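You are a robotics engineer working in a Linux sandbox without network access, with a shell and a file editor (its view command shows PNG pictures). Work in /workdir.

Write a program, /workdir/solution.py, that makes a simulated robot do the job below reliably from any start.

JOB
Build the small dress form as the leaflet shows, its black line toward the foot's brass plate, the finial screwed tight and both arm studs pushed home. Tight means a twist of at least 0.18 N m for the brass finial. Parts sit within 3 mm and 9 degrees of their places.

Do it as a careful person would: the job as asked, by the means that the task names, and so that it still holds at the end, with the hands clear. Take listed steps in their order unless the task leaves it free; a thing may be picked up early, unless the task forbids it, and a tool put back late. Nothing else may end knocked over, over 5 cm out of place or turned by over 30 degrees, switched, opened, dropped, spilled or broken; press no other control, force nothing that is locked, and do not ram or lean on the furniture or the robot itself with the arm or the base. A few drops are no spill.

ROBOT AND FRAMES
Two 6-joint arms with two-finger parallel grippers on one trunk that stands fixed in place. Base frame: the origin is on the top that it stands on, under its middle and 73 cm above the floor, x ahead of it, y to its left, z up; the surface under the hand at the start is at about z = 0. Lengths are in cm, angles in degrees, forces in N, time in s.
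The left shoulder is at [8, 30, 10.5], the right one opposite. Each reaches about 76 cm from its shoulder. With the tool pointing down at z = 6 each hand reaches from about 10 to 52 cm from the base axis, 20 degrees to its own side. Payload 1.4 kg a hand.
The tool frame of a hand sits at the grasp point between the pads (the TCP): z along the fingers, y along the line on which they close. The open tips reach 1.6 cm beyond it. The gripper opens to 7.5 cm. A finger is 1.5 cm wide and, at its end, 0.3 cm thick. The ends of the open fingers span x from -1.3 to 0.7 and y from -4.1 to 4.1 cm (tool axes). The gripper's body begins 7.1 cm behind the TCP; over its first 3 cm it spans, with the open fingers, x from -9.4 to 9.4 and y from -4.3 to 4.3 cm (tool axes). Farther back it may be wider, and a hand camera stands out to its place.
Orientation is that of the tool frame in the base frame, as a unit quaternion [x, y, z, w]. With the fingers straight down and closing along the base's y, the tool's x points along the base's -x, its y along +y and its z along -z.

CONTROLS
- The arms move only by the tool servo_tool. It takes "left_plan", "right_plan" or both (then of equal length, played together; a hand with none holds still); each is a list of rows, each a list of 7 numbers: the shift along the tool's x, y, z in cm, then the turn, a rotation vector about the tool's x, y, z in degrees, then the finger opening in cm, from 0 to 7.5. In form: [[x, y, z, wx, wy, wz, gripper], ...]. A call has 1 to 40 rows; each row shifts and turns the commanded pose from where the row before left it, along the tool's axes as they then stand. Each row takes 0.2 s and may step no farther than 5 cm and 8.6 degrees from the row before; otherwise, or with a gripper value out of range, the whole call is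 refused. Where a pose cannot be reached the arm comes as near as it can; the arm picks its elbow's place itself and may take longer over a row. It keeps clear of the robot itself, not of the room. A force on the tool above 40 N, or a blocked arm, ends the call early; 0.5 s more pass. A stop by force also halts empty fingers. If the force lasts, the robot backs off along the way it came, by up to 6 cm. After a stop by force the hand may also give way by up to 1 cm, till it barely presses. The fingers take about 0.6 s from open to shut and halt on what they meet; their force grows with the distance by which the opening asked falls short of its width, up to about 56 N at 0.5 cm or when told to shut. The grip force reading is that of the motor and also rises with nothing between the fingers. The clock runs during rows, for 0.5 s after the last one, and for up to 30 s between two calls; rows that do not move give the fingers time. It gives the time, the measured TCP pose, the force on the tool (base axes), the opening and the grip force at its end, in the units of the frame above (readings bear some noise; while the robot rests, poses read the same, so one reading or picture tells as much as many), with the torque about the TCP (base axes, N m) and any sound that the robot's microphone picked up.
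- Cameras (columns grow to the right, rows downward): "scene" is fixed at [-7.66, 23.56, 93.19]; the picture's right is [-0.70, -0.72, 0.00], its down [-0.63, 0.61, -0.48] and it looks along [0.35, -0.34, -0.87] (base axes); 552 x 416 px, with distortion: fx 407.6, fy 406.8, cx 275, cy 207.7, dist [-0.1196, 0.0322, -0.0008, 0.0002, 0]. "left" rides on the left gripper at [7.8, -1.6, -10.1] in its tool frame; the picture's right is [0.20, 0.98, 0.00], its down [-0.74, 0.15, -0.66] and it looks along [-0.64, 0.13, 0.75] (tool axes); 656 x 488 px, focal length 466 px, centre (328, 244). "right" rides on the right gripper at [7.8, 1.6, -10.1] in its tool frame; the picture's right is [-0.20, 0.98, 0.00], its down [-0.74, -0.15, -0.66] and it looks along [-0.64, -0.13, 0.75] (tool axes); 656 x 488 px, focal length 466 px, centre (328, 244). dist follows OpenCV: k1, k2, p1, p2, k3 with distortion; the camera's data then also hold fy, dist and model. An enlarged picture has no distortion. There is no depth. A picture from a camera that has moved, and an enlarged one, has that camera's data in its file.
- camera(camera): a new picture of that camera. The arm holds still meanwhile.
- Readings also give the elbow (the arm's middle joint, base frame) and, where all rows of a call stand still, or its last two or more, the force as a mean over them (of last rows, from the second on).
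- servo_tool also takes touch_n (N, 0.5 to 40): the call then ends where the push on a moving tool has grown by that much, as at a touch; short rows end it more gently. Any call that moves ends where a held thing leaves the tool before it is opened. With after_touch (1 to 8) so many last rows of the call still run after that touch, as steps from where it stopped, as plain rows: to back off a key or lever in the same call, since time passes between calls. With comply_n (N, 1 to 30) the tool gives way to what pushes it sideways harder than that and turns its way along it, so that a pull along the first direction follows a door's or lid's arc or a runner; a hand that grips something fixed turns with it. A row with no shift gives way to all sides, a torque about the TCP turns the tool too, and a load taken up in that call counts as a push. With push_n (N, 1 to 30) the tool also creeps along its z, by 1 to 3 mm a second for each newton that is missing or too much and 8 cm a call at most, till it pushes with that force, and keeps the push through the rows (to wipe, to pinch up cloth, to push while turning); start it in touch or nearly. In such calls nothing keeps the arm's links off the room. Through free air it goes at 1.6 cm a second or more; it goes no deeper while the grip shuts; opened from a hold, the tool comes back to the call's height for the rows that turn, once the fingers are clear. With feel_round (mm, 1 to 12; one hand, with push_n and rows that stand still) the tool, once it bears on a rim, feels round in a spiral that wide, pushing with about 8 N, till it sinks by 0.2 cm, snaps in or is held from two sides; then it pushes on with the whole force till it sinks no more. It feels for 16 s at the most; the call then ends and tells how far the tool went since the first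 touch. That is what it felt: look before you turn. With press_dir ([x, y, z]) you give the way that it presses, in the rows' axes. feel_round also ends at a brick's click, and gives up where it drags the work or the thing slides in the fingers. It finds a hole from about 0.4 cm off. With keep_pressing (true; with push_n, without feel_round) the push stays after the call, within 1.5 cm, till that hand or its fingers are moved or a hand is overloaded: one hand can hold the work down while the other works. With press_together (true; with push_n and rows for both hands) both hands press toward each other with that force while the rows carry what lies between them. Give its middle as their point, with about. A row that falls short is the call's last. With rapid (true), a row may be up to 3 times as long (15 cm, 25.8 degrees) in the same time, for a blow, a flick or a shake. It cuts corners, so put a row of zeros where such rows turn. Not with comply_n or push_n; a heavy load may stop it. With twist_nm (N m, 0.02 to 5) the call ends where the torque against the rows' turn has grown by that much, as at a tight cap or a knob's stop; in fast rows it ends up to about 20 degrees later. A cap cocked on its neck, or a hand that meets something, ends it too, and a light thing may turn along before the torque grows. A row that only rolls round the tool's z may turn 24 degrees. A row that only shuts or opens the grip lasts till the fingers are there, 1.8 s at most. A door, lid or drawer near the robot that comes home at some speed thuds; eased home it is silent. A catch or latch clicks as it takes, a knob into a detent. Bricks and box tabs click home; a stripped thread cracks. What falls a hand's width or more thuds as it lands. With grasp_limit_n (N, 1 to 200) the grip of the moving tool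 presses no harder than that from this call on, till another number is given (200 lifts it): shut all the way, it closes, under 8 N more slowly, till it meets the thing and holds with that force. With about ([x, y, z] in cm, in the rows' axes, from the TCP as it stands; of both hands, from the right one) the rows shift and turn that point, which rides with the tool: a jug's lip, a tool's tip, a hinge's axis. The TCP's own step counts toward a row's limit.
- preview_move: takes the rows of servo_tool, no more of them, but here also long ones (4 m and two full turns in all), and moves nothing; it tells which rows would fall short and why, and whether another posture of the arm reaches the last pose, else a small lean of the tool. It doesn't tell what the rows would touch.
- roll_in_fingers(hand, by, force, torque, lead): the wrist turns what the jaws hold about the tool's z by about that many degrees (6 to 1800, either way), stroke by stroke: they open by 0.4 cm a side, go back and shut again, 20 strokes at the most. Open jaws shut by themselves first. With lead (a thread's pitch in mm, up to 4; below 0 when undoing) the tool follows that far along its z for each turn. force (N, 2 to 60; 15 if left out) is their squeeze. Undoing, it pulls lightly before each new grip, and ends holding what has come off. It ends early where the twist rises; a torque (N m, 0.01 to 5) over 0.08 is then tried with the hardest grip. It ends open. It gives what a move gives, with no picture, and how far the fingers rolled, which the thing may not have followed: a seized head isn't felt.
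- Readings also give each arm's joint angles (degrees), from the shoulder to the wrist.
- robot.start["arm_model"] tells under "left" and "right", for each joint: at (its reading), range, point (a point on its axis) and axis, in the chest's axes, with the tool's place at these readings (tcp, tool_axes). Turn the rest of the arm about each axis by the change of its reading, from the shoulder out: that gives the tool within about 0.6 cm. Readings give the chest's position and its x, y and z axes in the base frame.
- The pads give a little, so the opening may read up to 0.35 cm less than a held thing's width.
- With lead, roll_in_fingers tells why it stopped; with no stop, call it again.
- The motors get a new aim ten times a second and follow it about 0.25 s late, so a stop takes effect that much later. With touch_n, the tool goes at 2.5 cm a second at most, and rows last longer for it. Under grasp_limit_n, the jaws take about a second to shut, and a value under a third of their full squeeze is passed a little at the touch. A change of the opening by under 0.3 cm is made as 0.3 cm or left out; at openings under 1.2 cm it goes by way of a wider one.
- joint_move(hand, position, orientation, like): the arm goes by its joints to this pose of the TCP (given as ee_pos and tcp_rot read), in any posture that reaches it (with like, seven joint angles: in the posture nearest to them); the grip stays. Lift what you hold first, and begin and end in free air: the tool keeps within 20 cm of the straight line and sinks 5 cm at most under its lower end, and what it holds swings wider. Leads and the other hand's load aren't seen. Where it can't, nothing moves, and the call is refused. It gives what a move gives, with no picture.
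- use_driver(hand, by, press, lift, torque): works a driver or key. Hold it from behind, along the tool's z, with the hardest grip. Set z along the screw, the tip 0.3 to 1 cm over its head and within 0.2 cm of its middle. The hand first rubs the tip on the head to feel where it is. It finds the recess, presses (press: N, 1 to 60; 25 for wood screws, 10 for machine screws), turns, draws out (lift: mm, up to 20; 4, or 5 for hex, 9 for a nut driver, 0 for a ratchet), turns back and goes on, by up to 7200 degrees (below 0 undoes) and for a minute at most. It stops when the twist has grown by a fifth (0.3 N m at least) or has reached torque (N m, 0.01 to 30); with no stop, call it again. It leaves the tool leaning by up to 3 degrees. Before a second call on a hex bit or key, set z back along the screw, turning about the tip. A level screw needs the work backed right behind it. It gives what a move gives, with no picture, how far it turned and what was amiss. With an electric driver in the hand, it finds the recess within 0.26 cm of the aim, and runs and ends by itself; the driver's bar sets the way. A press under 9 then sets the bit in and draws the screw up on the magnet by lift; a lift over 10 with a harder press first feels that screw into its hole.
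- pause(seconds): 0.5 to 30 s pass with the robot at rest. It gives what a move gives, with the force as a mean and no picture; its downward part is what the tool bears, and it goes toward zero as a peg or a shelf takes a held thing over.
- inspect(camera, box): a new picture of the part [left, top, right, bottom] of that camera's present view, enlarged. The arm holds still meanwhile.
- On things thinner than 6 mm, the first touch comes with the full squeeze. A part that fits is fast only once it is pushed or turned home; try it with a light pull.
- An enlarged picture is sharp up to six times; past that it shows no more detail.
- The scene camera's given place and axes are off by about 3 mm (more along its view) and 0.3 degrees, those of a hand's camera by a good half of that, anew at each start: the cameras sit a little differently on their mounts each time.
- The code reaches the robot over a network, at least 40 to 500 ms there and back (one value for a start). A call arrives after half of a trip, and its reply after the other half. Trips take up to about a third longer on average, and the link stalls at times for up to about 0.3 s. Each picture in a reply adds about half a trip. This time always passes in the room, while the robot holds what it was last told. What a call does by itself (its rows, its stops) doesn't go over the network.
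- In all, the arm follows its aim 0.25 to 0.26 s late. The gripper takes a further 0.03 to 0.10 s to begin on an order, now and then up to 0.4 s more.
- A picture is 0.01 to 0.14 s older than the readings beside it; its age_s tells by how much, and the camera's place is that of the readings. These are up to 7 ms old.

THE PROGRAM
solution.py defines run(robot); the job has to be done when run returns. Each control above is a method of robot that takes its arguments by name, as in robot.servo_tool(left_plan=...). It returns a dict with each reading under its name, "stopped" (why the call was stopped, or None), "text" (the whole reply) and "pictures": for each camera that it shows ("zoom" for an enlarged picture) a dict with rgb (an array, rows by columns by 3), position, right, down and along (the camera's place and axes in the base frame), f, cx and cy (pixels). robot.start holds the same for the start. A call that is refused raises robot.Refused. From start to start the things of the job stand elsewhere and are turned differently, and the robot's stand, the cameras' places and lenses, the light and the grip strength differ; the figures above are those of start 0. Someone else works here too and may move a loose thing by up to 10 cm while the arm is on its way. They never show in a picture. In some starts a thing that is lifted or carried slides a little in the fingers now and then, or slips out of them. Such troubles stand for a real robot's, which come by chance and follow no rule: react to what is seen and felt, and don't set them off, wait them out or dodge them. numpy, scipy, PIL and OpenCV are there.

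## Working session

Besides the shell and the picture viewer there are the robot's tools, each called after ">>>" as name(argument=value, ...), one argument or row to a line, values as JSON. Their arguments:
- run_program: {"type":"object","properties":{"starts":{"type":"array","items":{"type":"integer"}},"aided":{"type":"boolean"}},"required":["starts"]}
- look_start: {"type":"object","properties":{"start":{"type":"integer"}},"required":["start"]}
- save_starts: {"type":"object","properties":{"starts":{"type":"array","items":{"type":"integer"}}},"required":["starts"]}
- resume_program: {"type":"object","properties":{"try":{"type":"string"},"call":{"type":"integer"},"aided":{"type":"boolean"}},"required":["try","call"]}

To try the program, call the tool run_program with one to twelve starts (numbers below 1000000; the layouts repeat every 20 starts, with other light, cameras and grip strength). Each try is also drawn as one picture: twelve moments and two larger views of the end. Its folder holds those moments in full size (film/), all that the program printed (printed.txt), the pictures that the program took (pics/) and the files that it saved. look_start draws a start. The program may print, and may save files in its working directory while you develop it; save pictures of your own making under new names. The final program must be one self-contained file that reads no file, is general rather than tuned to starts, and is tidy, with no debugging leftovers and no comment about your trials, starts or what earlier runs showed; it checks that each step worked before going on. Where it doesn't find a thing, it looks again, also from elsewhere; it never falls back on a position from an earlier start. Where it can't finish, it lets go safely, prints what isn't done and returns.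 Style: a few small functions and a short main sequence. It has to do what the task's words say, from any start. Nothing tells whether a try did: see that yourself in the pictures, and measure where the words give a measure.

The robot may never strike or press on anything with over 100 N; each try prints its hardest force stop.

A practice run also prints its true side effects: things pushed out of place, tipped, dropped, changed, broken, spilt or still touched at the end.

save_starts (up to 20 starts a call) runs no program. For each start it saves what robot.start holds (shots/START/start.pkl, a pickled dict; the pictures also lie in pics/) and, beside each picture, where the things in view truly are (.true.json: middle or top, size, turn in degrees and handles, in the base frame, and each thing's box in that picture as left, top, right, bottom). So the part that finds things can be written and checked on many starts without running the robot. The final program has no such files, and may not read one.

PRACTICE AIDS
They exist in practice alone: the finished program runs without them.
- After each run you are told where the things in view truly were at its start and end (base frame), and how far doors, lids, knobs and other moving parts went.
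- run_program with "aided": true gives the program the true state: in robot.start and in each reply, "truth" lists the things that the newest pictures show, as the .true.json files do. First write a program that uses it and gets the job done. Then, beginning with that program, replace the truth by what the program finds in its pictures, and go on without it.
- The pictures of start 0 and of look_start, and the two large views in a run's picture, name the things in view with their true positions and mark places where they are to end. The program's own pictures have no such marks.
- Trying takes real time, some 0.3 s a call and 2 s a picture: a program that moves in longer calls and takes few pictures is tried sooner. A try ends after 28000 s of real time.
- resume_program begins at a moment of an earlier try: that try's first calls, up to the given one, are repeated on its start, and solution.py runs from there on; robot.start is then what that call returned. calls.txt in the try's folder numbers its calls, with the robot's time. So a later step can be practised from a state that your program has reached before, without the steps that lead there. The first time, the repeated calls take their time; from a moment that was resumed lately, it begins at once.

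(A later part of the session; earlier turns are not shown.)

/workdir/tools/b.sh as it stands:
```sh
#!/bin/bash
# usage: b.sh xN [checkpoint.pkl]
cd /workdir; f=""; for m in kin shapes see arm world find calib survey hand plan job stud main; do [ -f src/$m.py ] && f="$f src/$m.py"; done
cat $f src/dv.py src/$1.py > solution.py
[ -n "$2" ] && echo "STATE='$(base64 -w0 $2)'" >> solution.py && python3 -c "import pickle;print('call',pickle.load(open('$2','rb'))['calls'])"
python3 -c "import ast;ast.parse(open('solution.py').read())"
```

```bash
cd /workdir && tools/b.sh x0 && cat tools/all.sh && cat tools/all.py && (nohup bash tools/all.sh "0 1 2 3 4 5 7 8 9 10" "11 12 13 14 15 16 17 18 19" > /tmp/all.out 2>&1 &) ; cat src/main.py
```

```text
export OMP_NUM_THREADS=1 OPENBLAS_NUM_THREADS=1; cd /workdir; (timeout 1500 python3 -u tools/all.py $1 > /tmp/a.txt 2>&1 & timeout 1500 python3 -u tools/all.py $2 > /tmp/b.txt 2>&1; wait); cat /tmp/a.txt /tmp/b.txt | uniq | cut -c1-200
import sys
exec(open('/workdir/tools/sim.py').read())
for s in map(int,sys.argv[1:]): simrun(s)


# ---------------------------------------------------------------- the building site

@contextmanager
def supposing(cell, foot, without=()):
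    """For planning: the form stands finished on this foot, and only the given loose parts are gone from the table."""
    real = dict(cell.places)
    cell.places.update({"foot": foot, **{name: foot @ up(SEATS[name]) for name in ("column", *without)}})
    try:
        yield
    finally:
        cell.places.clear()
        cell.places.update(real)


def site_costs(cell, foot):
    """How awkward the steps of the job would be, one after the other, with the foot at this place."""
    racked = cell.places["column"] @ symmetries("column")
    with supposing(cell, foot, LOOSE):
        holes = stud_holes(cell).values()
        yield sum(best_presser(arm, hole).cost for arm, hole in zip(cell.arms, holes))
        for name in ("shoulder", "hem plate", "stem", "finial"):
            yield min((grip.cost for grip in build_grips(cell, name, foot, False)), default=np.inf)
        yield min((grip_cost(grip, "column", racked).min() for grip in build_grips(cell, "column", foot, False)),
                  default=np.inf)
        yield sum(min(grip.cost for grip in starting_grips(cell, hole)) for hole in holes)
        yield sum(taking_cost(cell, name) - 1 for name in STUDS)
        yield 40 / max(len(orbit_of(arm, cell.places["finial"])) + 0.1 for arm in cell.arms)
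        yield 3 * min(grip.cost for grip in build_grips(cell, "shoulder", foot))
    ends = apply(foot, [(0, 0, 1), (0, 0, 27)])
    hidden = near_sight_lines(cell.scene.eye, ends, MAST[:, :3], MAST[:, 3] + 2).any(0) | ~cell.scene.frames(ends, 20)
    yield 3 * hidden.any()


def in_the_way(cell, name, site, spots):
    """For each spot of a loose part, infinite if it is on the site or could not be taken beside the form."""
    near = np.linalg.norm((spots - site)[:, :2, 3], axis=1) - BLOCKS[name][0][2] - 6.8
    with supposing(cell, site, [other for other in LOOSE if SEATS[other] < SEATS[name]]):
        costs = taking_costs(cell, name, spots)
    return np.where((near > 1.2) & (costs < 4), 0, np.inf)


def choose_site(cell):
    """The place for the foot at which both arms get at the form best, with few parts to be cleared away."""
    foot, options = cell.places["foot"], []
    moving = np.array([taking_cost(cell, name) for name in LOOSE]).clip(max=8)
    grid = np.mgrid[18:43:2, -14:15:2, 60:121:6].reshape(3, -1).T
    for x, y, heading in grid[np.abs((grid - (26, 0, 90)) / (1, 1, 4)).sum(1).argsort()]:
        site = upright((x, y, 0), heading + 180 * (abs(wrap(heading - heading_of(foot))) > 90))
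        if free_space(cell.places, site[:3, 3], ("foot", *LOOSE)) > 8.2:
            crowd = np.array([free_space({name: cell.places[name]}, site[:3, 3]) for name in LOOSE])
            total = 0.5 * moving[crowd < 9].sum() + 0.2 * (crowd < 12).sum()
            for cost in site_costs(cell, site):
                total += cost
                if total > min((option[0] for option in options), default=1e3):
                    break
            else:
                options.append((total, site))
    if not options:
        raise Trouble("there is no place where the arms can build the form")
    dev_log("site", options[-1][0], options[-1][1][:2, 3], heading_of(options[-1][1]), quiet=True)  #dev
    return options[-1][1]


def place_foot(cell):
    site = choose_site(cell)
    for name in LOOSE:
        if in_the_way(cell, name, site, cell.places[name][None])[0]:
            bring(cell, name, lambda spots: in_the_way(cell, name, site, spots) + (16 - gap(site, spots)[0]).clip(0) / 6)

    def off_site(spots):
        shift, angle = gap(site, spots)
        return np.where((shift < 1.2) & (angle < 4), 0, np.inf)

    bring(cell, "foot", off_site, [site])


# ---------------------------------------------------------------- the finished form

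def lean_of(cell):
    """How far the finial stands beside the foot's axis, by the scene camera; None if that cannot be seen."""
    points = apply(cell.places["foot"], [(0, 0, 27), (5, 0, 1), (-5, 0, 1), (0, 5, 1), (0, -5, 1)])
    for arm in cell.arms:
        stand_aside(arm, cell.scene.eye, points)
    view, shifts = cell.overview(points[:3]), []
    for group in ({"foot": cell.places["foot"]}, crown(cell.places)):
        place = next(iter(group.values()))
        mesh = joined({name: inv(place) @ at for name, at in group.items()})
        found = fit([view], mesh, [place], 2.5, (1, 1, 0.02, 0.5, 0.5, 3), (*group, "column"))
        dev_log("lean", found.score, found.seen, (found.pose - place)[:3, 3], quiet=True)  #dev
        if found.score < 0.3:
            return None
        shifts.append((found.pose - place)[:3, 3] * [1, 1, 0])
    return shifts[1] - shifts[0]


def straighten(cell):
    """The column has play in the foot and can stay leaning; stand it upright by the finial."""
    for attempt in range(5):
        lean, finial = lean_of(cell), cell.places["finial"]
        if attempt if lean is None else np.linalg.norm(lean) < 0.55:
            return
        arm, grasps = go_to_finial(cell)
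        axis, grasp = sweep_back(arm, finial, grasps), grasps[len(grasps) // 2]
        arm.go(*[(axis @ grasp, 0, 1) for grasp in grasps[:len(grasps) // 2]])
        arm.settle(up(0.5) @ axis @ grasp, axis @ grasp, 0.2)
        arm.jaws(0, 15)
        goal = pose((finial - axis)[:3, 3] * [1, 1, 0] if lean is None else -lean) @ arm.tool
        for _ in range(2):
            arm.go((goal, 0, 6))
            arm.trim()
        arm.jaws(3.2)
        arm.jaws(5.5)
        arm.go((backed(arm.aim, 4), 0, 4))
    raise Trouble("the form does not stay upright")


# ---------------------------------------------------------------- the whole job

def keep_track(cell):
    """Notice the loose things at whose places the scene camera shows bare table."""
    view = View(cell.robot.camera(camera="scene")["pictures"]["scene"], cell.blocked)
    for name in ("holder", *LOOSE):
        if name in cell.places and cell.places[name][2, 3] < 0.6:
            _, y, a, b, _, _, top = BLOCKS[name][0]
            inside, around = (apply(cell.places[name], ring(z, share * a, share * b, 2) + [0, y, 0])
                              for z, share in ((top, 0.7), (0, 2.2)))
            inside, around = inside[view.shows(inside, (name,))], around[view.shows(around)]
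            if min(len(inside), len(around)) > 12:
                tints = [np.median(tint(sample(view.rgb, view.project(points))), 0) for points in (inside, around)]
                if np.linalg.norm((tints[0] - tints[1]) / TINT_SPREAD) < 0.5:
                    dev_log("gone", name, tints[0] - tints[1])  #dev
                    find_again(cell, name)


def put_aside(cell, arm):
    """Set the load down at the easiest free spot."""
    pitch = pitch_of(settled(arm.held, arm.tool @ arm.hold))
    grip, spots = Grip(arm, inv(arm.hold), opening_for(arm.held), 0), free_spots(cell, arm.held, pitch, 1000)
    costs = grip_cost(grip, arm.held, spots) + gap(arm.tool, spots)[0] / 50
    if np.isinf(costs).all():
        raise Trouble(f"no place to put the {arm.held} down")
    rest(arm.other)
    set_down(grip, spots[costs.argmin()])


def come_clear(arm):
    """After a mishap, draw the hand back from whatever it stands at; a threaded load goes up off the column."""
    arm.anchor()
    if arm.held in SEATS:
        x, y, z = (inv(arm.places["foot"]) @ arm.tool @ arm.hold)[:3, 3]
        top = 4 if np.hypot(x, y) > 3 or arm.held == "column" else 27.5
        arm.go((up(max(top + 1 - z, 0)) @ arm.aim, 0, int(2 * (top - z))))
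    elif arm.room(arm.q[None])[0] < 1:
        if not arm.held and arm.width > 0.5:
            arm.jaws(arm.width + 1.5)
        ways = np.array([backed(arm.aim, 4), up(4) @ arm.aim, up(2) @ backed(arm.aim, 3)])
        q, reach = arm.joints(ways)
        arm.go((ways[np.argmax(arm.room(q) + reach.clip(max=0))], 0, 6))


def note_drop(cell, arm):
    """Take note of a load that has left the fingers; returns it in a list if it has to be looked for."""
    name, load, foot = arm.held, arm.tool @ arm.hold, cell.places.get("foot")
    arm.held, arm.weight = None, 0.0
    if name in SEATS and name != "finial":
        x, y, z = (inv(foot) @ load)[:3, 3]
        if np.hypot(x, y) < 1.5 and z < (2.8 if name == "column" else 24.8):
            cell.places[name] = foot @ up(SEATS[name])
            return []
    cell.places[name] = settled(name, load)
    cell.fallen.add(name)
    return [name]


def recover(cell, trouble):
    """Free the hands and find what has been lost, so that the step can begin anew."""
    lost = [trouble.name] if isinstance(trouble, Lost) else []
    for arm in cell.arms:
        if arm.held:
            arm.jaws(0)
        if arm.held and arm.width < 0.5:
            lost = [name for name in lost if name != arm.held] + note_drop(cell, arm)
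        come_clear(arm)
    for arm in cell.arms:
        if arm.held in ("foot", *LOOSE):
            lost = [name for name in lost if name != arm.held]
            check_hold(arm)
            put_aside(cell, arm)
    for name in dict.fromkeys(lost):
        if name in cell.places:
            find_again(cell, name)


def persist(cell, step, *names):
    """Carry out a step, and after a mishap put things in order and begin it again."""
    trouble = None
    for _ in range(6):
        try:
            if trouble:
                recover(cell, trouble)
            keep_track(cell)
            for name in sorted(cell.fallen):
                stand_up(cell, name)
            return step(cell, *names)
        except Trouble as error:
            trouble = error
            dev_trouble(cell, trouble)  #dev
    raise trouble


def withdraw(cell):
    """Put down whatever the hands hold and fold the arms back."""
    with suppress(Trouble):
        for arm in cell.arms:
            come_clear(arm)
            if arm.held:
                put_aside(cell, arm)
    for arm in cell.arms:
        with suppress(Trouble):
            rest(arm)


STEPS = {
    "find the parts": (survey,),
    "place the foot": (place_foot,),
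    "set the column": (set_column,),
    **{f"thread the {name}": (thread, name) for name in list(SEATS)[1:-1]},
    "start the finial": (start_finial,),
    "tighten the finial": (tighten_finial,),
    **{f"push {name} home": (fit_stud, name) for name in STUDS},
    "stand the form upright": (straighten,),
}


def run(robot):
    cell, todo = Cell(robot), dict(STEPS)
    cell = start(robot); todo = {k: v for k, v in todo.items() if k not in cell.__dict__.setdefault("done", [])}  #dev
    try:
        for title, step in list(todo.items()):
            persist(cell, *step)
            del todo[title]
            cell.done.append(title); checkpoint(cell, "%02d" % len(cell.done))  #dev
        print("The dress form is built.")
    except (Trouble, robot.Refused) as trouble:
        print(f"Stopped: {trouble}. Not done: {', '.join(todo)}.")
    withdraw(cell)
    dev_end(cell)  #dev
```

```bash
cd /workdir && cat src/arm.py src/world.py src/dv.py
```

```text
# ---------------------------------------------------------------- free space

# Upright blocks that bound each thing: middle x, y, half length, half width, corner radius, bottom, top.
BLOCKS = {
    "foot": [(0, 0, 6.8, 6.8, 6.8, 0, 1.4), (0, 0, 1.7, 1.5, 0, 0, 3.4)],
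    "column": [(0, 0, 0.7, 0.5, 0, 0, 25.3), (0, 0, 1.4, 1.4, 1.4, 2, 2.4)],
    "holder": [(0, 0, 5, 6, 0, 0, 0.6), (0, 3, 1.7, 1.5, 0, 0, 2.9), (0, -3.8, 2, 1, 0, 0, 5)],
    "stem": [(0, 0, 1.65, 1.65, 1.65, 0, 3.8)],
    "hem plate": [(0, 0, 4.4, 2.9, 2.7, 0, 0.8)],
    "hip": [(0, 0.2, 4.35, 2.9, 2.7, 0, 3.6)],
    "waist": [(0, 0, 4, 2.65, 2.5, 0, 3.2)],
    "rib": [(0, -0.2, 3.6, 2.5, 2.4, 0, 2)],
    "bust": [(0, -0.4, 4, 2.85, 2.5, 0, 2.6)],
    "shoulder": [(0, 0, 4, 2.55, 2.3, 0, 2.4), (0, 0, 2.5, 1.7, 1.6, 0, 3.4)],
    "neck": [(0, 0, 1.45, 1.45, 1.45, 0, 1.7)],
    "neck plate": [(0, 0, 1.7, 1.7, 1.7, 0, 0.8)],
    "finial": [(0, 0, 1.35, 1.35, 1.35, 0, 2.7)],
    "stud 1": [(0, 0, 1.05, 1.05, 1.05, 1.6, 2.85), (0, 0, 0.35, 0.35, 0.35, 0, 1.6)],
    "stud 2": [(0, 0, 1.05, 1.05, 1.05, 1.6, 2.85), (0, 0, 0.35, 0.35, 0.35, 0, 1.6)],
}
ROBOT_BLOCKS = [(0, 0, 5.5, 5.5, 5.5, 0, 14), (-8, 0, 10, 3.5, 3.5, 0, 90),
                (6.4, 30, 6, 6, 6, 0, 14.2), (6.4, -30, 6, 6, 6, 0, 14.2),
                (5, 30, 4.7, 11, 2, 0, 6.2), (5, -30, 4.7, 11, 2, 0, 6.2)]
# Balls that fill a finger (y from its pad outward) and the gripper's body: x, y, z, radius.
FINGER_BALLS = np.array([
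    (-0.1, 0.1, 1.0, 0.6), (-0.1, 0.1, 0, 0.7), (-1.2, 0.1, 0, 0.6), (-0.2, 0.2, -1.4, 0.8), (-2.1, 0.2, -1.4, 0.7),
    (-0.4, 0.6, -3, 1.0), (-3.0, 0.6, -3, 1.0), (-0.7, 1.2, -5.3, 1.4), (-3, 1.2, -5.3, 1.4), (-5.5, 1.2, -5.3, 1.4),
    (-8.2, 1.2, -6.6, 1.5), (-0.7, 1.2, -8, 1.5), (-4.4, 1.2, -8, 1.5), (-8.2, 1.2, -8.5, 1.5)])
BODY_BALLS = np.array([(x, y, -8.8, 1.8) for x in (-1, -4.4, -7.8) for y in (-2.8, 0, 2.8)] + [(-4.4, 0, -12.5, 3.4)])
TRAVEL_ROOM = 2.0
RANDOM = np.random.default_rng(0)


def hand_balls(hand, opening):
    side = 1 if hand == "right" else -1
    finger = FINGER_BALLS + [0, opening / 2, 0, 0]
    stalk = np.linspace((-1, 0.4 * side, -12.6, 0.8), (7, 1.6 * side, -11.4, 0.8), 5)
    return np.vstack([finger, finger * [1, -1, 1, 1], BODY_BALLS, stalk, [(8.7, 1.8 * side, -11.1, 1.8)]])


def thing_balls(name):
    balls = []
    for x, y, a, b, corner, low, high in BLOCKS[name]:
        radius = min(b, (high - low) / 2)
        angle = np.linspace(0, 2 * np.pi, 1 if a - radius < 0.3 else int(6 + 2 * a), endpoint=False)
        for z in np.linspace(low + radius, high - radius, int((high - low) / 2) + 1):
            balls += [(x + (a - radius) * np.cos(t), y + (b - radius) * np.sin(t), z, radius) for t in angle]
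    return np.array(balls)


def link_balls(hand, q):
    """Middles of the balls that fill an arm's links; the first four are the upper arm's."""
    shoulder, elbow, wrist, root, _ = chain(hand, q)
    plane = rot(2, q[..., 0])
    knee = elbow + plane @ rot(1, q[..., 1:3].sum(-1)) @ [-6.0, 0, 3]
    motor = root + plane @ rot(1, q[..., 1:4].sum(-1)) @ [-5.5, 0, 0]
    upper = [shoulder + (elbow - shoulder) * t for t in (0.2, 0.45, 0.7, 1)]
    fore = [knee + (wrist - knee) * t for t in (0, 0.25, 0.5, 0.75, 1)]
    return np.stack(upper + fore + [root, motor], -2), np.array([4, 4, 4.5, 5.5, 6, 6, 6, 6, 6, 5, 5])


def block_distance(points, block):
    x, y, a, b, corner, low, high = block
    dx, dy = np.abs(points[..., 0] - x) - a + corner, np.abs(points[..., 1] - y) - b + corner
    flat = np.hypot(np.maximum(dx, 0), np.maximum(dy, 0)) + np.minimum(np.maximum(dx, dy), 0) - corner
    dz = np.maximum(points[..., 2] - high, low - points[..., 2])
    return np.hypot(np.maximum(flat, 0), np.maximum(dz, 0)) + np.minimum(np.maximum(flat, dz), 0)


def leaflet_distance(points):
    """Distance from the leaning leaflet and from the wall behind it."""
    y, z = points[..., 1], points[..., 2]
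    board = np.maximum(block_distance(points, (0, 0, 21, 9.7, 0, 0, 26.5)), 0.495 * z - 0.869 * (y + 9.7))
    return np.minimum(board, 14 - y)


def free_space(places, points, skip=()):
    """Distance of points from the robot's fixed parts and from the things at their places."""
    room = np.min([block_distance(points, block) for block in ROBOT_BLOCKS], 0)
    for name, place in places.items():
        if name not in skip:
            local = (points - place[:3, 3]) @ place[:3, :3]
            near = [leaflet_distance(local)] if name == "leaflet" else [block_distance(local, b) for b in BLOCKS[name]]
            room = np.minimum(room, np.min(near, 0))
    return room


# ---------------------------------------------------------------- arms

class Trouble(Exception):
    """A step did not work out."""


class OutOfReach(Trouble):
    """A move was not begun because the arm could not follow it."""


def tool_pose(position, heading, tilt, lean=0.0):
    """The tool with its fingers swung up from straight down by tilt, toward heading."""
    return pose(position, rot(2, heading) @ rot(0, lean) @ rot(1, 180 - np.asarray(tilt)))


class Arm:
    """One arm, moved in true tool poses. Its joints are springs, so a force is asked for as a bend of them."""

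    GAINS = np.array([80.0, 80, 80, 10, 10, 10])
    FRICTION = np.array([0.7, 1.1, 1.5, 1.5, 1.4, 0.9])

    def __init__(self, robot, hand, places):
        self.robot, self.hand, self.places = robot, hand, places
        self.other = None
        self.reply = robot.start
        self.opening = self.width
        self.errors, self.hazards, self.barred = np.zeros(9), [], []
        self.given_mount = self.mount = None
        self.held, self.hold, self.weight = None, None, 0.0
        self.bias, self.force = np.zeros(6), np.zeros(6)
        self.command = self.read
        self.posture = self.q

    @property
    def read(self):
        turned = Rotation.from_quat(self.reply[self.hand + "_tcp_rot"]).as_matrix()
        return pose(self.reply[self.hand + "_ee_pos"], turned)

    @property
    def q(self):
        return inverse(self.hand, self.read)[0]

    @property
    def tool(self):
        return self.tool_at(self.q)

    @property
    def aim(self):
        return self.tool_at(self.posture)

    @property
    def width(self):
        return self.reply[self.hand + "_grip_width"]

    def joints(self, tools):
        q, reach = inverse(self.hand, pose(-self.errors[6:]) @ tools)
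        q = q - self.errors[:6]
        return q, np.minimum(reach, np.minimum(q - Q_LOW, Q_HIGH - q).min(-1))

    def tool_at(self, q, errors=None):
        """The true tool pose for joint readings; errors are the joints' zero errors and a shift of the base."""
        errors = self.errors if errors is None else errors
        return pose(errors[6:]) @ forward(self.hand, q + errors[:6])

    def hides(self, eye, points, q=None):
        middles, radii = self.balls(self.q if q is None else q)
        return near_sight_lines(eye, points, middles, radii + 0.7).any(0)

    def screen(self):
        """A test for the sight lines that the hand and its load block as they stand now."""
        hand = Mesh([*finger_solids(self.width - 0.15), box(-4.3, 0, 5.2, 4.5, -15, -7)])
        load, local = {self.held: self.hold} if self.held else {}, inv(self.tool)

        def blocked(eye, points, skip):
            eye, points = apply(local, eye)[0], apply(local, points)
            return hand.hides(eye, points) | behind_things(load, eye, points, skip)

        return blocked

    def look(self):
        """A view through the hand's camera, with the joint readings that it was taken at."""
        view = View(self.robot.camera(camera=self.hand)["pictures"][self.hand])
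        if self.mount is None:
            self.given_mount = self.mount = inv(self.read) @ view.camera
        view.q = inverse(self.hand, view.camera @ inv(self.given_mount))[0]
        view.camera = self.tool_at(view.q) @ self.mount
        screens = self.screen(), self.other.screen(), partial(behind_things, self.places)
        view.blocked = lambda *sight: np.any([screen(*sight) for screen in screens], 0)
        return view

    def balls(self, q, opening=None):
        """Middles and radii of balls that fill the links, the hand and its load."""
        balls = hand_balls(self.hand, self.width if opening is None else opening)
        if self.held:
            load = thing_balls(self.held)
            balls = np.vstack([balls, np.c_[apply(self.hold, load[:, :3]), load[:, 3]]])
        links, radii = link_balls(self.hand, q)
        middles = np.concatenate([links + self.errors[6:], apply(self.tool_at(q), balls[:, :3])], -2)
        return middles, np.r_[radii, balls[:, 3]]

    def room(self, q, opening=None, skip=(), low=False, alone=False):
        """Least gap to anything for each posture; low lets the fingertips and the load reach the table."""
        points, radii = self.balls(q, opening)
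        room = (free_space(self.places, points[:, 2:], skip) - radii[2:]).min(1)
        height = points[..., 2] - radii
        for x, y, top in self.hazards:
            room = np.minimum(room, (block_distance(points[:, 3:], (x, y, 3, 3, 0, 0, top)) - radii[3:]).min(1))
        for posture in self.barred:
            room = np.minimum(room, np.abs(q - posture).max(1) / 4 - 1)
        if low:
            height = height + 3.0 * (apply(inv(self.tool_at(q)), points)[..., 2] > -4.5)
        own = np.linalg.norm(points[:, 11:, None] - points[:, None, :4], axis=-1) - radii[11:, None] - radii[:4]
        room = np.min([room, height.min(1), own.min((1, 2)) - 0.4], 0)
        return room if alone else np.minimum(room, self.apart(q, self.other.q, opening) - 1.0)

    def apart(self, q, other_q, opening=None):
        """Gap to the other arm for each posture."""
        (points, radii), (others, sizes) = self.balls(q, opening), self.other.balls(other_q)
        return ((cdist(points.reshape(-1, 3), others) - sizes).min(1).reshape(points.shape[:2]) - radii).min(1)

    def fits(self, tools, room=0.5, spare=5.0, **how):
        """Which of the tool poses are in reach and clear of everything."""
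        q, reach = self.joints(tools)
        good = reach > spare
        if good.any():
            good[good] = self.room(q[good], **how) > room
        return good

    def anchor(self):
        """Make the robot's commanded pose known again by sending it to where the arm stands."""
        self.posture = np.clip(self.q, Q_LOW + 1, Q_HIGH - 1)
        self.command = forward(self.hand, self.posture)
        quaternion = Rotation.from_matrix(self.command[:3, :3]).as_quat()
        try:
            self.reply = self.robot.joint_move(hand=self.hand, position=self.command[:3, 3].tolist(),
                                               orientation=quaternion.tolist())
        except self.robot.Refused:
            self.command = self.read
        self.bias, self.force = np.zeros(6), np.zeros(6)

    def rows(self, commands):
        rows, last = [], self.command
        for command in commands:
            shift, angle = gap(last, command)
            count = int(max(shift / 4.9, angle / 8.4)) + 1
            for step in between(last, command, np.arange(1, count + 1) / count):
                row = inv(last) @ step
                rows.append(([*row[:3, 3].tolist(), *rotvec(row).tolist(), float(self.opening)], step))
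                last = step
        return rows

    def play(self, commands, **options):
        rows = self.rows(commands)
        for first in range(0, len(rows), 40):
            plan, ends = zip(*rows[first:first + 40])
            plan = {self.hand + "_plan": list(plan)}
            preview = self.robot.preview_move(**plan)["text"]
            if "short" in preview:
                dev_log("PREVIEW", preview[:130], quiet=True)  #dev
                if "body" in preview:
                    row = int(re.search(r"row (\d+)", preview)[1])
                    self.barred.append(inverse(self.hand, ends[row - 1])[0])
                self.anchor()
                raise OutOfReach(f"the {self.hand} arm cannot go that way")
            self.reply = self.other.reply = self.robot.servo_tool(**plan, **options)
            self.command = pose(ends[-1][:3, 3], turn(rotvec(ends[-1])))
            dev_reply(self)  #dev
            stopped, short = self.reply["stopped"], "short" in self.reply["text"]
            if stopped or short:
                self.anchor()
            if stopped or short and len(rows) > 1:
                raise Trouble(f"{self.hand} arm: {stopped or 'a move fell short'}")

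    def bent(self, q, force):
        """The command that holds the arm at q while the tool bears its load and gives this force."""
        torque = jacobian(self.hand, q).T @ (force + [0, 0, self.weight, 0, 0, 0])
        return forward(self.hand, np.clip(q + self.bias + np.degrees(torque / self.GAINS), Q_LOW + 1, Q_HIGH - 1))

    def course(self, legs):
        commands = []
        for tool, force, count in legs:
            force = np.r_[force, np.zeros(6)][:6]
            shift, angle = gap(self.aim, tool)
            shares = np.linspace(0, 1, max(count, int(shift / 2.5) + 1, int(angle / 6) + 1) + 1)[1:]
            q, reach = self.joints(between(self.aim, tool, shares))
            if reach.min() < -3:
                raise OutOfReach(f"the {self.hand} arm cannot reach along that line")
            commands += [self.bent(a, self.force + (force - self.force) * s) for a, s in zip(q, shares)]
            self.posture, self.force = q[-1], force
        return commands

    def go(self, *legs):
        """Move along straight legs, each a tool pose, the force to give there and the least number of rows."""
        self.play(self.course(legs))

    def settle(self, before, tool, within=0.12, tries=4):
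        """Come in to a pose until the readings agree. Each joint comes from one side, so that its friction repeats."""
        self.go((before, 0, 3))
        q = self.joints(tool)[0]
        away = self.posture - q + np.sign(self.posture - q) * self.FRICTION
        self.posture = q
        for attempt in range(tries):
            if attempt:
                self.trim()
            self.play([self.bent(q + share * away, self.force) for share in (0.7, 1, 1, 0.7, 0.45, 0.25, 0.1, 0)])
            shift, angle = gap(tool, self.tool)
            dev_log("   settle", shift, angle, quiet=True)  #dev
            if shift < within and angle < 7 * within:
                return

    def trim(self):
        """Add to later commands what the joints have lagged behind this one."""
        self.bias = np.clip(self.bias + self.posture - self.q, -5, 5)

    def jaws(self, opening, force=200.0):
        if 0 < opening == self.opening:
            return
        self.opening = min(opening, 7.5)
        self.play([self.command], grasp_limit_n=force)

    def passable(self, a, b, ends, upright):
        q = np.linspace(a, b, int(np.abs(a - b).max() / 2.5) + 2)
        if self.held and (self.tool_at(q) @ self.hold @ np.r_[upright[0], 0])[:, 2].min() < upright[1]:
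            return False
        need = np.min([room - 0.2 + 0.06 * np.abs(q - end).max(1) for end, room in ends], 0)
        need = np.minimum(need, TRAVEL_ROOM)
        return all((self.room(q[k::4]) > need[k::4]).all() for k in (1, 3, 2, 0) if k < len(q))

    def route(self, goal, direct):
        """Postures that lead clear of everything from here to the goal, by two random trees."""
        start = self.posture
        ends = list(zip((start, goal), self.room(np.array([start, goal]))))
        upright = None
        if self.held:
            up = (self.aim @ self.hold)[2, :3]
            last = (self.tool_at(goal) @ self.hold)[2, :3] @ up
            upright = up, min(last - 0.05, 0.97 if self.weight > 5 else 0.8)
        if direct and self.passable(start, goal, ends, upright):
            return [start, goal]
        trees = [[start]], [[goal]]
        for attempt in range(60):
            q = start + (goal - start) * RANDOM.uniform(-0.2, 1.2, (30, 1)).clip(0, 1)
            jolt = RANDOM.normal(size=(30, 6)) * [15, 20, 20, 10, 5, 8] * min(0.6 + attempt / 12, 2.5)
            jolt[:, 3] -= jolt[:, 1] + jolt[:, 2]
            q = np.clip(q + jolt, Q_LOW + [4, 4, 36, 4, 12, 4], Q_HIGH - [4, 4, 4, 4, 12, 4])
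            q = q[(self.room(q) > TRAVEL_ROOM) & (np.abs(self.joints(self.tool_at(q))[0] - q).max(1) < 1)]
            for node in q[:8]:
                paths = []
                for tree in trees:
                    near = [tree[0]] + sorted(tree[1:], key=lambda path: np.linalg.norm(path[-1] - node))[:2]
                    path = next((p for p in near if self.passable(p[-1], node, ends, upright)), None)
                    if path:
                        tree.append(path + [node])
                        paths.append(path)
                if len(paths) == 2:
                    return paths[0] + [node] + paths[1][::-1]
        raise Trouble(f"no free way for the {self.hand} arm")

    def travel(self, tool, tries=3):
        """Go to a tool pose round whatever is in the way."""
        way = self.route(self.joints(tool)[0], tries == 3)
        self.bias, self.force = np.zeros(6), np.zeros(6)
        commands = []
        for a, b in zip(way, way[1:]):
            poses = forward(self.hand, np.linspace(a, b, 11))
            shift, angle = gap(poses[:-1], poses[1:])
            count = int(10 * max(shift.max() / 4.2, angle.max() / 7.5) * (1.4 if self.held else 1)) + 3
            pace = np.minimum(np.minimum(np.arange(1, count + 1), np.arange(count, 0, -1)), 3)
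            commands += [self.bent(a + (b - a) * s, self.force) for s in np.cumsum(pace) / pace.sum()]
        self.posture = way[-1]
        try:
            self.play(commands + commands[-1:])
        except OutOfReach:
            dev_log("way", np.array(way), quiet=True)  #dev
            if tries == 1:
                raise
            self.travel(tool, tries - 1)


# ---------------------------------------------------------------- the work cell

MAST = np.array([(-0.3 * max(z - 8, 0), 0, z, 5.5 if z < 9 else 3) for z in range(2, 66, 3)])
TABLE_CELLS = np.array([(x, y, 1.0) for x in range(2, 69, 6) for y in range(-66, 67, 6)
                        if 7 < np.hypot(x - 6, abs(y) - 30) < 64 and np.hypot(x, y) > 6])


class Cell:
    """The robot's arms, its scene camera and where the things are believed to be."""

    def __init__(self, robot):
        self.robot, self.places = robot, {}
        self.top, self.fallen, self.twists = None, set(), []
        self.left, self.right = self.arms = [Arm(robot, hand, self.places) for hand in ("left", "right")]
        self.left.other, self.right.other = self.right, self.left
        self.scene = View(robot.camera(camera="scene")["pictures"]["scene"], self.blocked)

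    def blocked(self, eye, points, skip):
        hidden = near_sight_lines(eye, points, MAST[:, :3], MAST[:, 3]).any(0)
        return hidden | self.left.hides(eye, points) | self.right.hides(eye, points) | behind_things(
            self.places, eye, points, skip)

    def overview(self, points, zoom=5):
        """One large scene picture, put together from enlarged tiles round the points at one exposure."""
        wide = View(self.robot.camera(camera="scene")["pictures"]["scene"], self.blocked)
        size, view = np.array(wide.rgb.shape[1::-1]), copy(wide)
        view.f, view.centre, view.bend = zoom * view.f, 0.56 * zoom * size, (0, 0)
        view.rgb = np.zeros((*(2 * view.centre[::-1]).astype(int), 3), np.uint8)
        around = (points[:, None] + [(x, y, z) for x in (-6, 6) for y in (-6, 6) for z in (-1, 3)]).reshape(-1, 3)
        for tile in np.unique(wide.project(around[wide.frames(around)]) // (size / zoom), axis=0):
            corners = np.clip([tile * size / zoom - 9, (tile + 1) * size / zoom + 9], 0, size).astype(int)
            part = View(self.robot.inspect(camera="scene", box=corners.ravel().tolist())["pictures"]["zoom"])
            pixels = RANDOM.uniform(0.1, 0.9, (2000, 2)) * size
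            before = sample(wide.rgb, wide.project(part.on_level(pixels, 0)))
            gain = np.median((before + 1.0) / (sample(part.rgb, pixels) + 1.0), 0)
            ratio = view.f / part.f
            cv2.warpAffine((part.rgb * gain).clip(0, 255).astype(np.uint8),
                           np.c_[ratio * np.eye(2), view.centre - ratio * part.centre],
                           view.rgb.shape[1::-1], view.rgb, borderMode=cv2.BORDER_TRANSPARENT)
        return view


def rise(arm):
    """Straight up from the start pose with narrow fingers, as tall things may stand close by."""
    arm.opening, start, azimuth = 1.0, arm.aim, arm.posture[0]
    pivot, tilts, legs = apply(start, [0.6, 0, -8])[0], np.arange(0, 60, 0.5), []
    for height in range(2, 21, 2):
        swings = rot(2, azimuth) @ rot(1, -tilts) @ rot(2, -azimuth)
        tools = pose(pivot + [0, 0, height], swings) @ pose(-pivot) @ start
        legs.append((tools[np.argmax(arm.joints(tools)[1] > 2)], 0, 1))
    arm.go(*legs)


def stand_aside(arm, eye, points):
    """Take a high posture that hides few of the points from the eye."""
    outward = 1 if arm.hand == "left" else -1
    postures = np.array([(outward * yaw, *bends, 0, 0) for yaw in range(0, 136, 15)
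                         for bends in ((-72, 150, 5), (-45, 105, 15), (-20, 110, 60), (20, 70, 70), (45, 75, 0))], float)
    postures = postures[arm.room(postures) > 3]
    hidden = [arm.hides(eye, points, q).sum() + np.abs(q - arm.posture).max() / 100 for q in postures]
    if hidden:
        arm.travel(arm.tool_at(postures[np.argmin(hidden)]))


def rest(arm):
    """Fold an arm back, out of the other one's way."""
    outward = 1 if arm.hand == "left" else -1
    postures = np.array([(outward * yaw, -50, 120, 10, 0, 0) for yaw in (25, 45, 5, 70, -10, 100, 125)], float)
    posture = postures[np.argmax(arm.room(postures, alone=True) > 4)]
    if np.abs(posture - arm.posture).max() > 5:
        arm.travel(arm.tool_at(posture))
import pickle,time
from PIL import Image
np.set_printoptions(precision=2,suppress=True,linewidth=200)
NAMES={'black foot':'foot','turned stem':'stem','brass finial':'finial','dress form leaflet':'leaflet','parts holder':'holder'}
def tname(t): return NAMES.get(t['name'],t['name'].replace(' section',''))
def tpose(t):
    n=tname(t);return pose(t['centre'],rot(2,t['yaw']))@pose([0,.2 if n=='bust' else 0,-t['size'][2]/2])
def truths(r): return {tname(t):tpose(t) for t in r.get('truth',[]) if 'stud' not in t['name']}
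def tr(r,n): return [(t['centre'],t['yaw'],t['tilt']) for t in r.get('truth',[]) if tname(t)==n]
def extra(r): return [l for l in r['text'].split('\n') if not l.startswith(('left_','right_','chest','t:','left joints','right joints','stops so far'))]
def dev_reply(a):
    e=extra(a.reply)
    if e: dev_log('   !',a.hand,a.reply.get('t'),str(e)[:150],quiet='short' in str(e))
def proj(c,P):
    d=np.asarray(P,float)-c['position'];z=d@c['along'];x=d@c['right']/z;y=d@c['down']/z
    if 'dist' in c:
        k=c['dist'];r2=x*x+y*y;g=1+k[0]*r2+k[1]*r2*r2;x,y=x*g,y*g
    return np.stack([c['cx']+c['f']*x,c['cy']+c.get('fy',c['f'])*y],-1),z
def snap(robot,name,cam,box=None,**extra):
    r=robot.camera(camera=cam) if box is None else robot.inspect(camera=cam,box=[int(b) for b in box])
    p=r['pictures'][cam if box is None else 'zoom']
    Image.fromarray(p['rgb']).save(name+'.png')
    pickle.dump(dict(cam={k:v for k,v in p.items() if k!='rgb'},r={k:v for k,v in r.items() if k!='pictures'},**extra),open(name+'.pkl','wb'))
    return r
def mount0(h):
    s=1 if h=='right' else -1
    M=np.array([[-.2*s,.98,0],[-.74,-.15*s,-.66],[-.64,-.13*s,.755]]).T
    return pose([7.8,1.6*s,-10.1],Rotation.from_matrix(M).as_matrix())
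def draw(view,items,im=None,skip=None):
    im=view.rgb.copy() if im is None else im
    for mesh,P,col,*sk in items:
        pts=visible_outline(view,mesh,P,sk)[0]
        for u in view.project(pts): cv2.circle(im,tuple((u*16).round().astype(int)),14,col,-1,cv2.LINE_AA,4)
    return im
def label(im,s): cv2.putText(im,s,(4,22),0,0.7,(0,0,0),4);cv2.putText(im,s,(4,22),0,0.7,(255,255,0),2);return im
def dev_view(a,v): pass
def save_view(name,v,**extra):
    Image.fromarray(v.rgb).save(name+'.png',compress_level=1);pickle.dump(dict({k:x for k,x in v.__dict__.items() if k not in('rgb','blocked')},**extra),open(name+'.pkl','wb'))
def load_view(name):
    v=View.__new__(View);v.__dict__.update(pickle.load(open(name+'.pkl','rb')));v.rgb=np.array(Image.open(name+'.png').convert('RGB'));v.blocked=None;return v
OPT=[]
def dev_options(o): OPT.append(sorted(o,key=lambda x:-x[1].score))
def fmt(a): return f'{a:.2f}' if isinstance(a,(float,np.floating)) else str(a)
def dev_log(*a,quiet=False):
    s=' '.join(map(fmt,a));open('log.txt','a').write(s+'\n')
    if not quiet and str(a[0]) not in('sight',' cost','mount'): print(s)
PV=["every row is in reach"]
def dev_preview(a,r):
    k=''.join(c for c in r['text'] if not c.isdigit())
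    if k not in PV: PV.append(k);print('PREVIEW',{k:v for k,v in r.items() if k not in('truth',)})
NF=[0]
def dev_fit(view,name,f,mesh=None,skip=None):
    NF[0]+=1;im=view.rgb.copy();pts=visible_outline(view,mesh or MESHES[name],f.pose,skip or (name,))[0]
    for u in view.project(pts): cv2.circle(im,tuple((u*16).round().astype(int)),12,(255,0,255),-1,cv2.LINE_AA,4)
    Image.fromarray(label(im[::-1,::-1].copy(),f'{NF[0]} {name} {f.score:.2f}')).save(f'f{NF[0]:03}.jpg',quality=88)
TRUE={};RAW={};CALLS=[0];STATE=None
class Spy:
    def __init__(s,robot): s.r=robot;s.start=robot.start;s.Refused=robot.Refused;s.note(robot.start)
    def note(s,r):
        TRUE.update(truths(r));RAW.update({tname(t):t for t in r.get('truth',[])})
    def __getattr__(s,k):
        def g(**kw):
            CALLS[0]+=1;r=getattr(s.r,k)(**kw);s.note(r);return r
        return g
KEEP=('errors','mount','given_mount','held','hold','weight','bias','force','command','posture','opening','barred')
def checkpoint(c,tag):
    st=dict(calls=CALLS[0],cell={k:v for k,v in c.__dict__.items() if k not in('robot','left','right','arms','scene')},arms=[{k:getattr(a,k) for k in KEEP} for a in c.arms],reply={k:v for k,v in c.left.reply.items() if k!='pictures'})
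    pickle.dump(st,open(f'ck_{tag.replace(" ","_")}.pkl','wb'));dev_log('CK',tag,CALLS[0],c.left.reply['t'],quiet=True)
def start(robot):
    r=Spy(robot)
    if STATE is None: return Cell(r)
    import base64;st=pickle.loads(base64.b64decode(STATE));CALLS[0]=st['calls'];r.start=st['reply'];c=Cell(r)
    c.places.update(st['cell'].pop('places'));c.__dict__.update(st['cell'])
    for a,d in zip(c.arms,st['arms']): a.__dict__.update(d)
    return c
def truly(c,*names,cams=('scene','right','left')):
    o={}
    for cam in cams:
        for t in c.robot.camera(camera=cam).get('truth',[]):
            if tname(t) in names: o.setdefault(tname(t),(t['centre'],t['yaw'],t['tilt']))
        if len(o)==len(names): break
    return o
def true_studs(c):
    if not RAW: return
    T=[t for cam in ('right','left') for t in c.robot.camera(camera=cam).get('truth',[])];S=[t for t in T if tname(t)=='shoulder']
    if S: return sorted({(*((np.array(t['centre'])-S[0]['centre'])@rot(2,S[0]['yaw'])).round(2).tolist(),t['tilt']) for t in T if 'stud' in t['name'] and t['centre'][2]>10}),S[0]['centre'],S[0]['tilt']
NT=[0]
def dev_trouble(c,t):
    import traceback
    NT[0]+=1;dev_log('TROUBLE',NT[0],CALLS[0],c.left.reply['t'],t,'<',' '.join(f.name for f in traceback.extract_tb(t.__traceback__)[1:]))
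    for cam in('scene','left','right'): snap(c.robot,f't{NT[0]}{cam}',cam)
    if NT[0]>=MAXT: raise SystemExit
MAXT=8
def dev_end(c): pass
```

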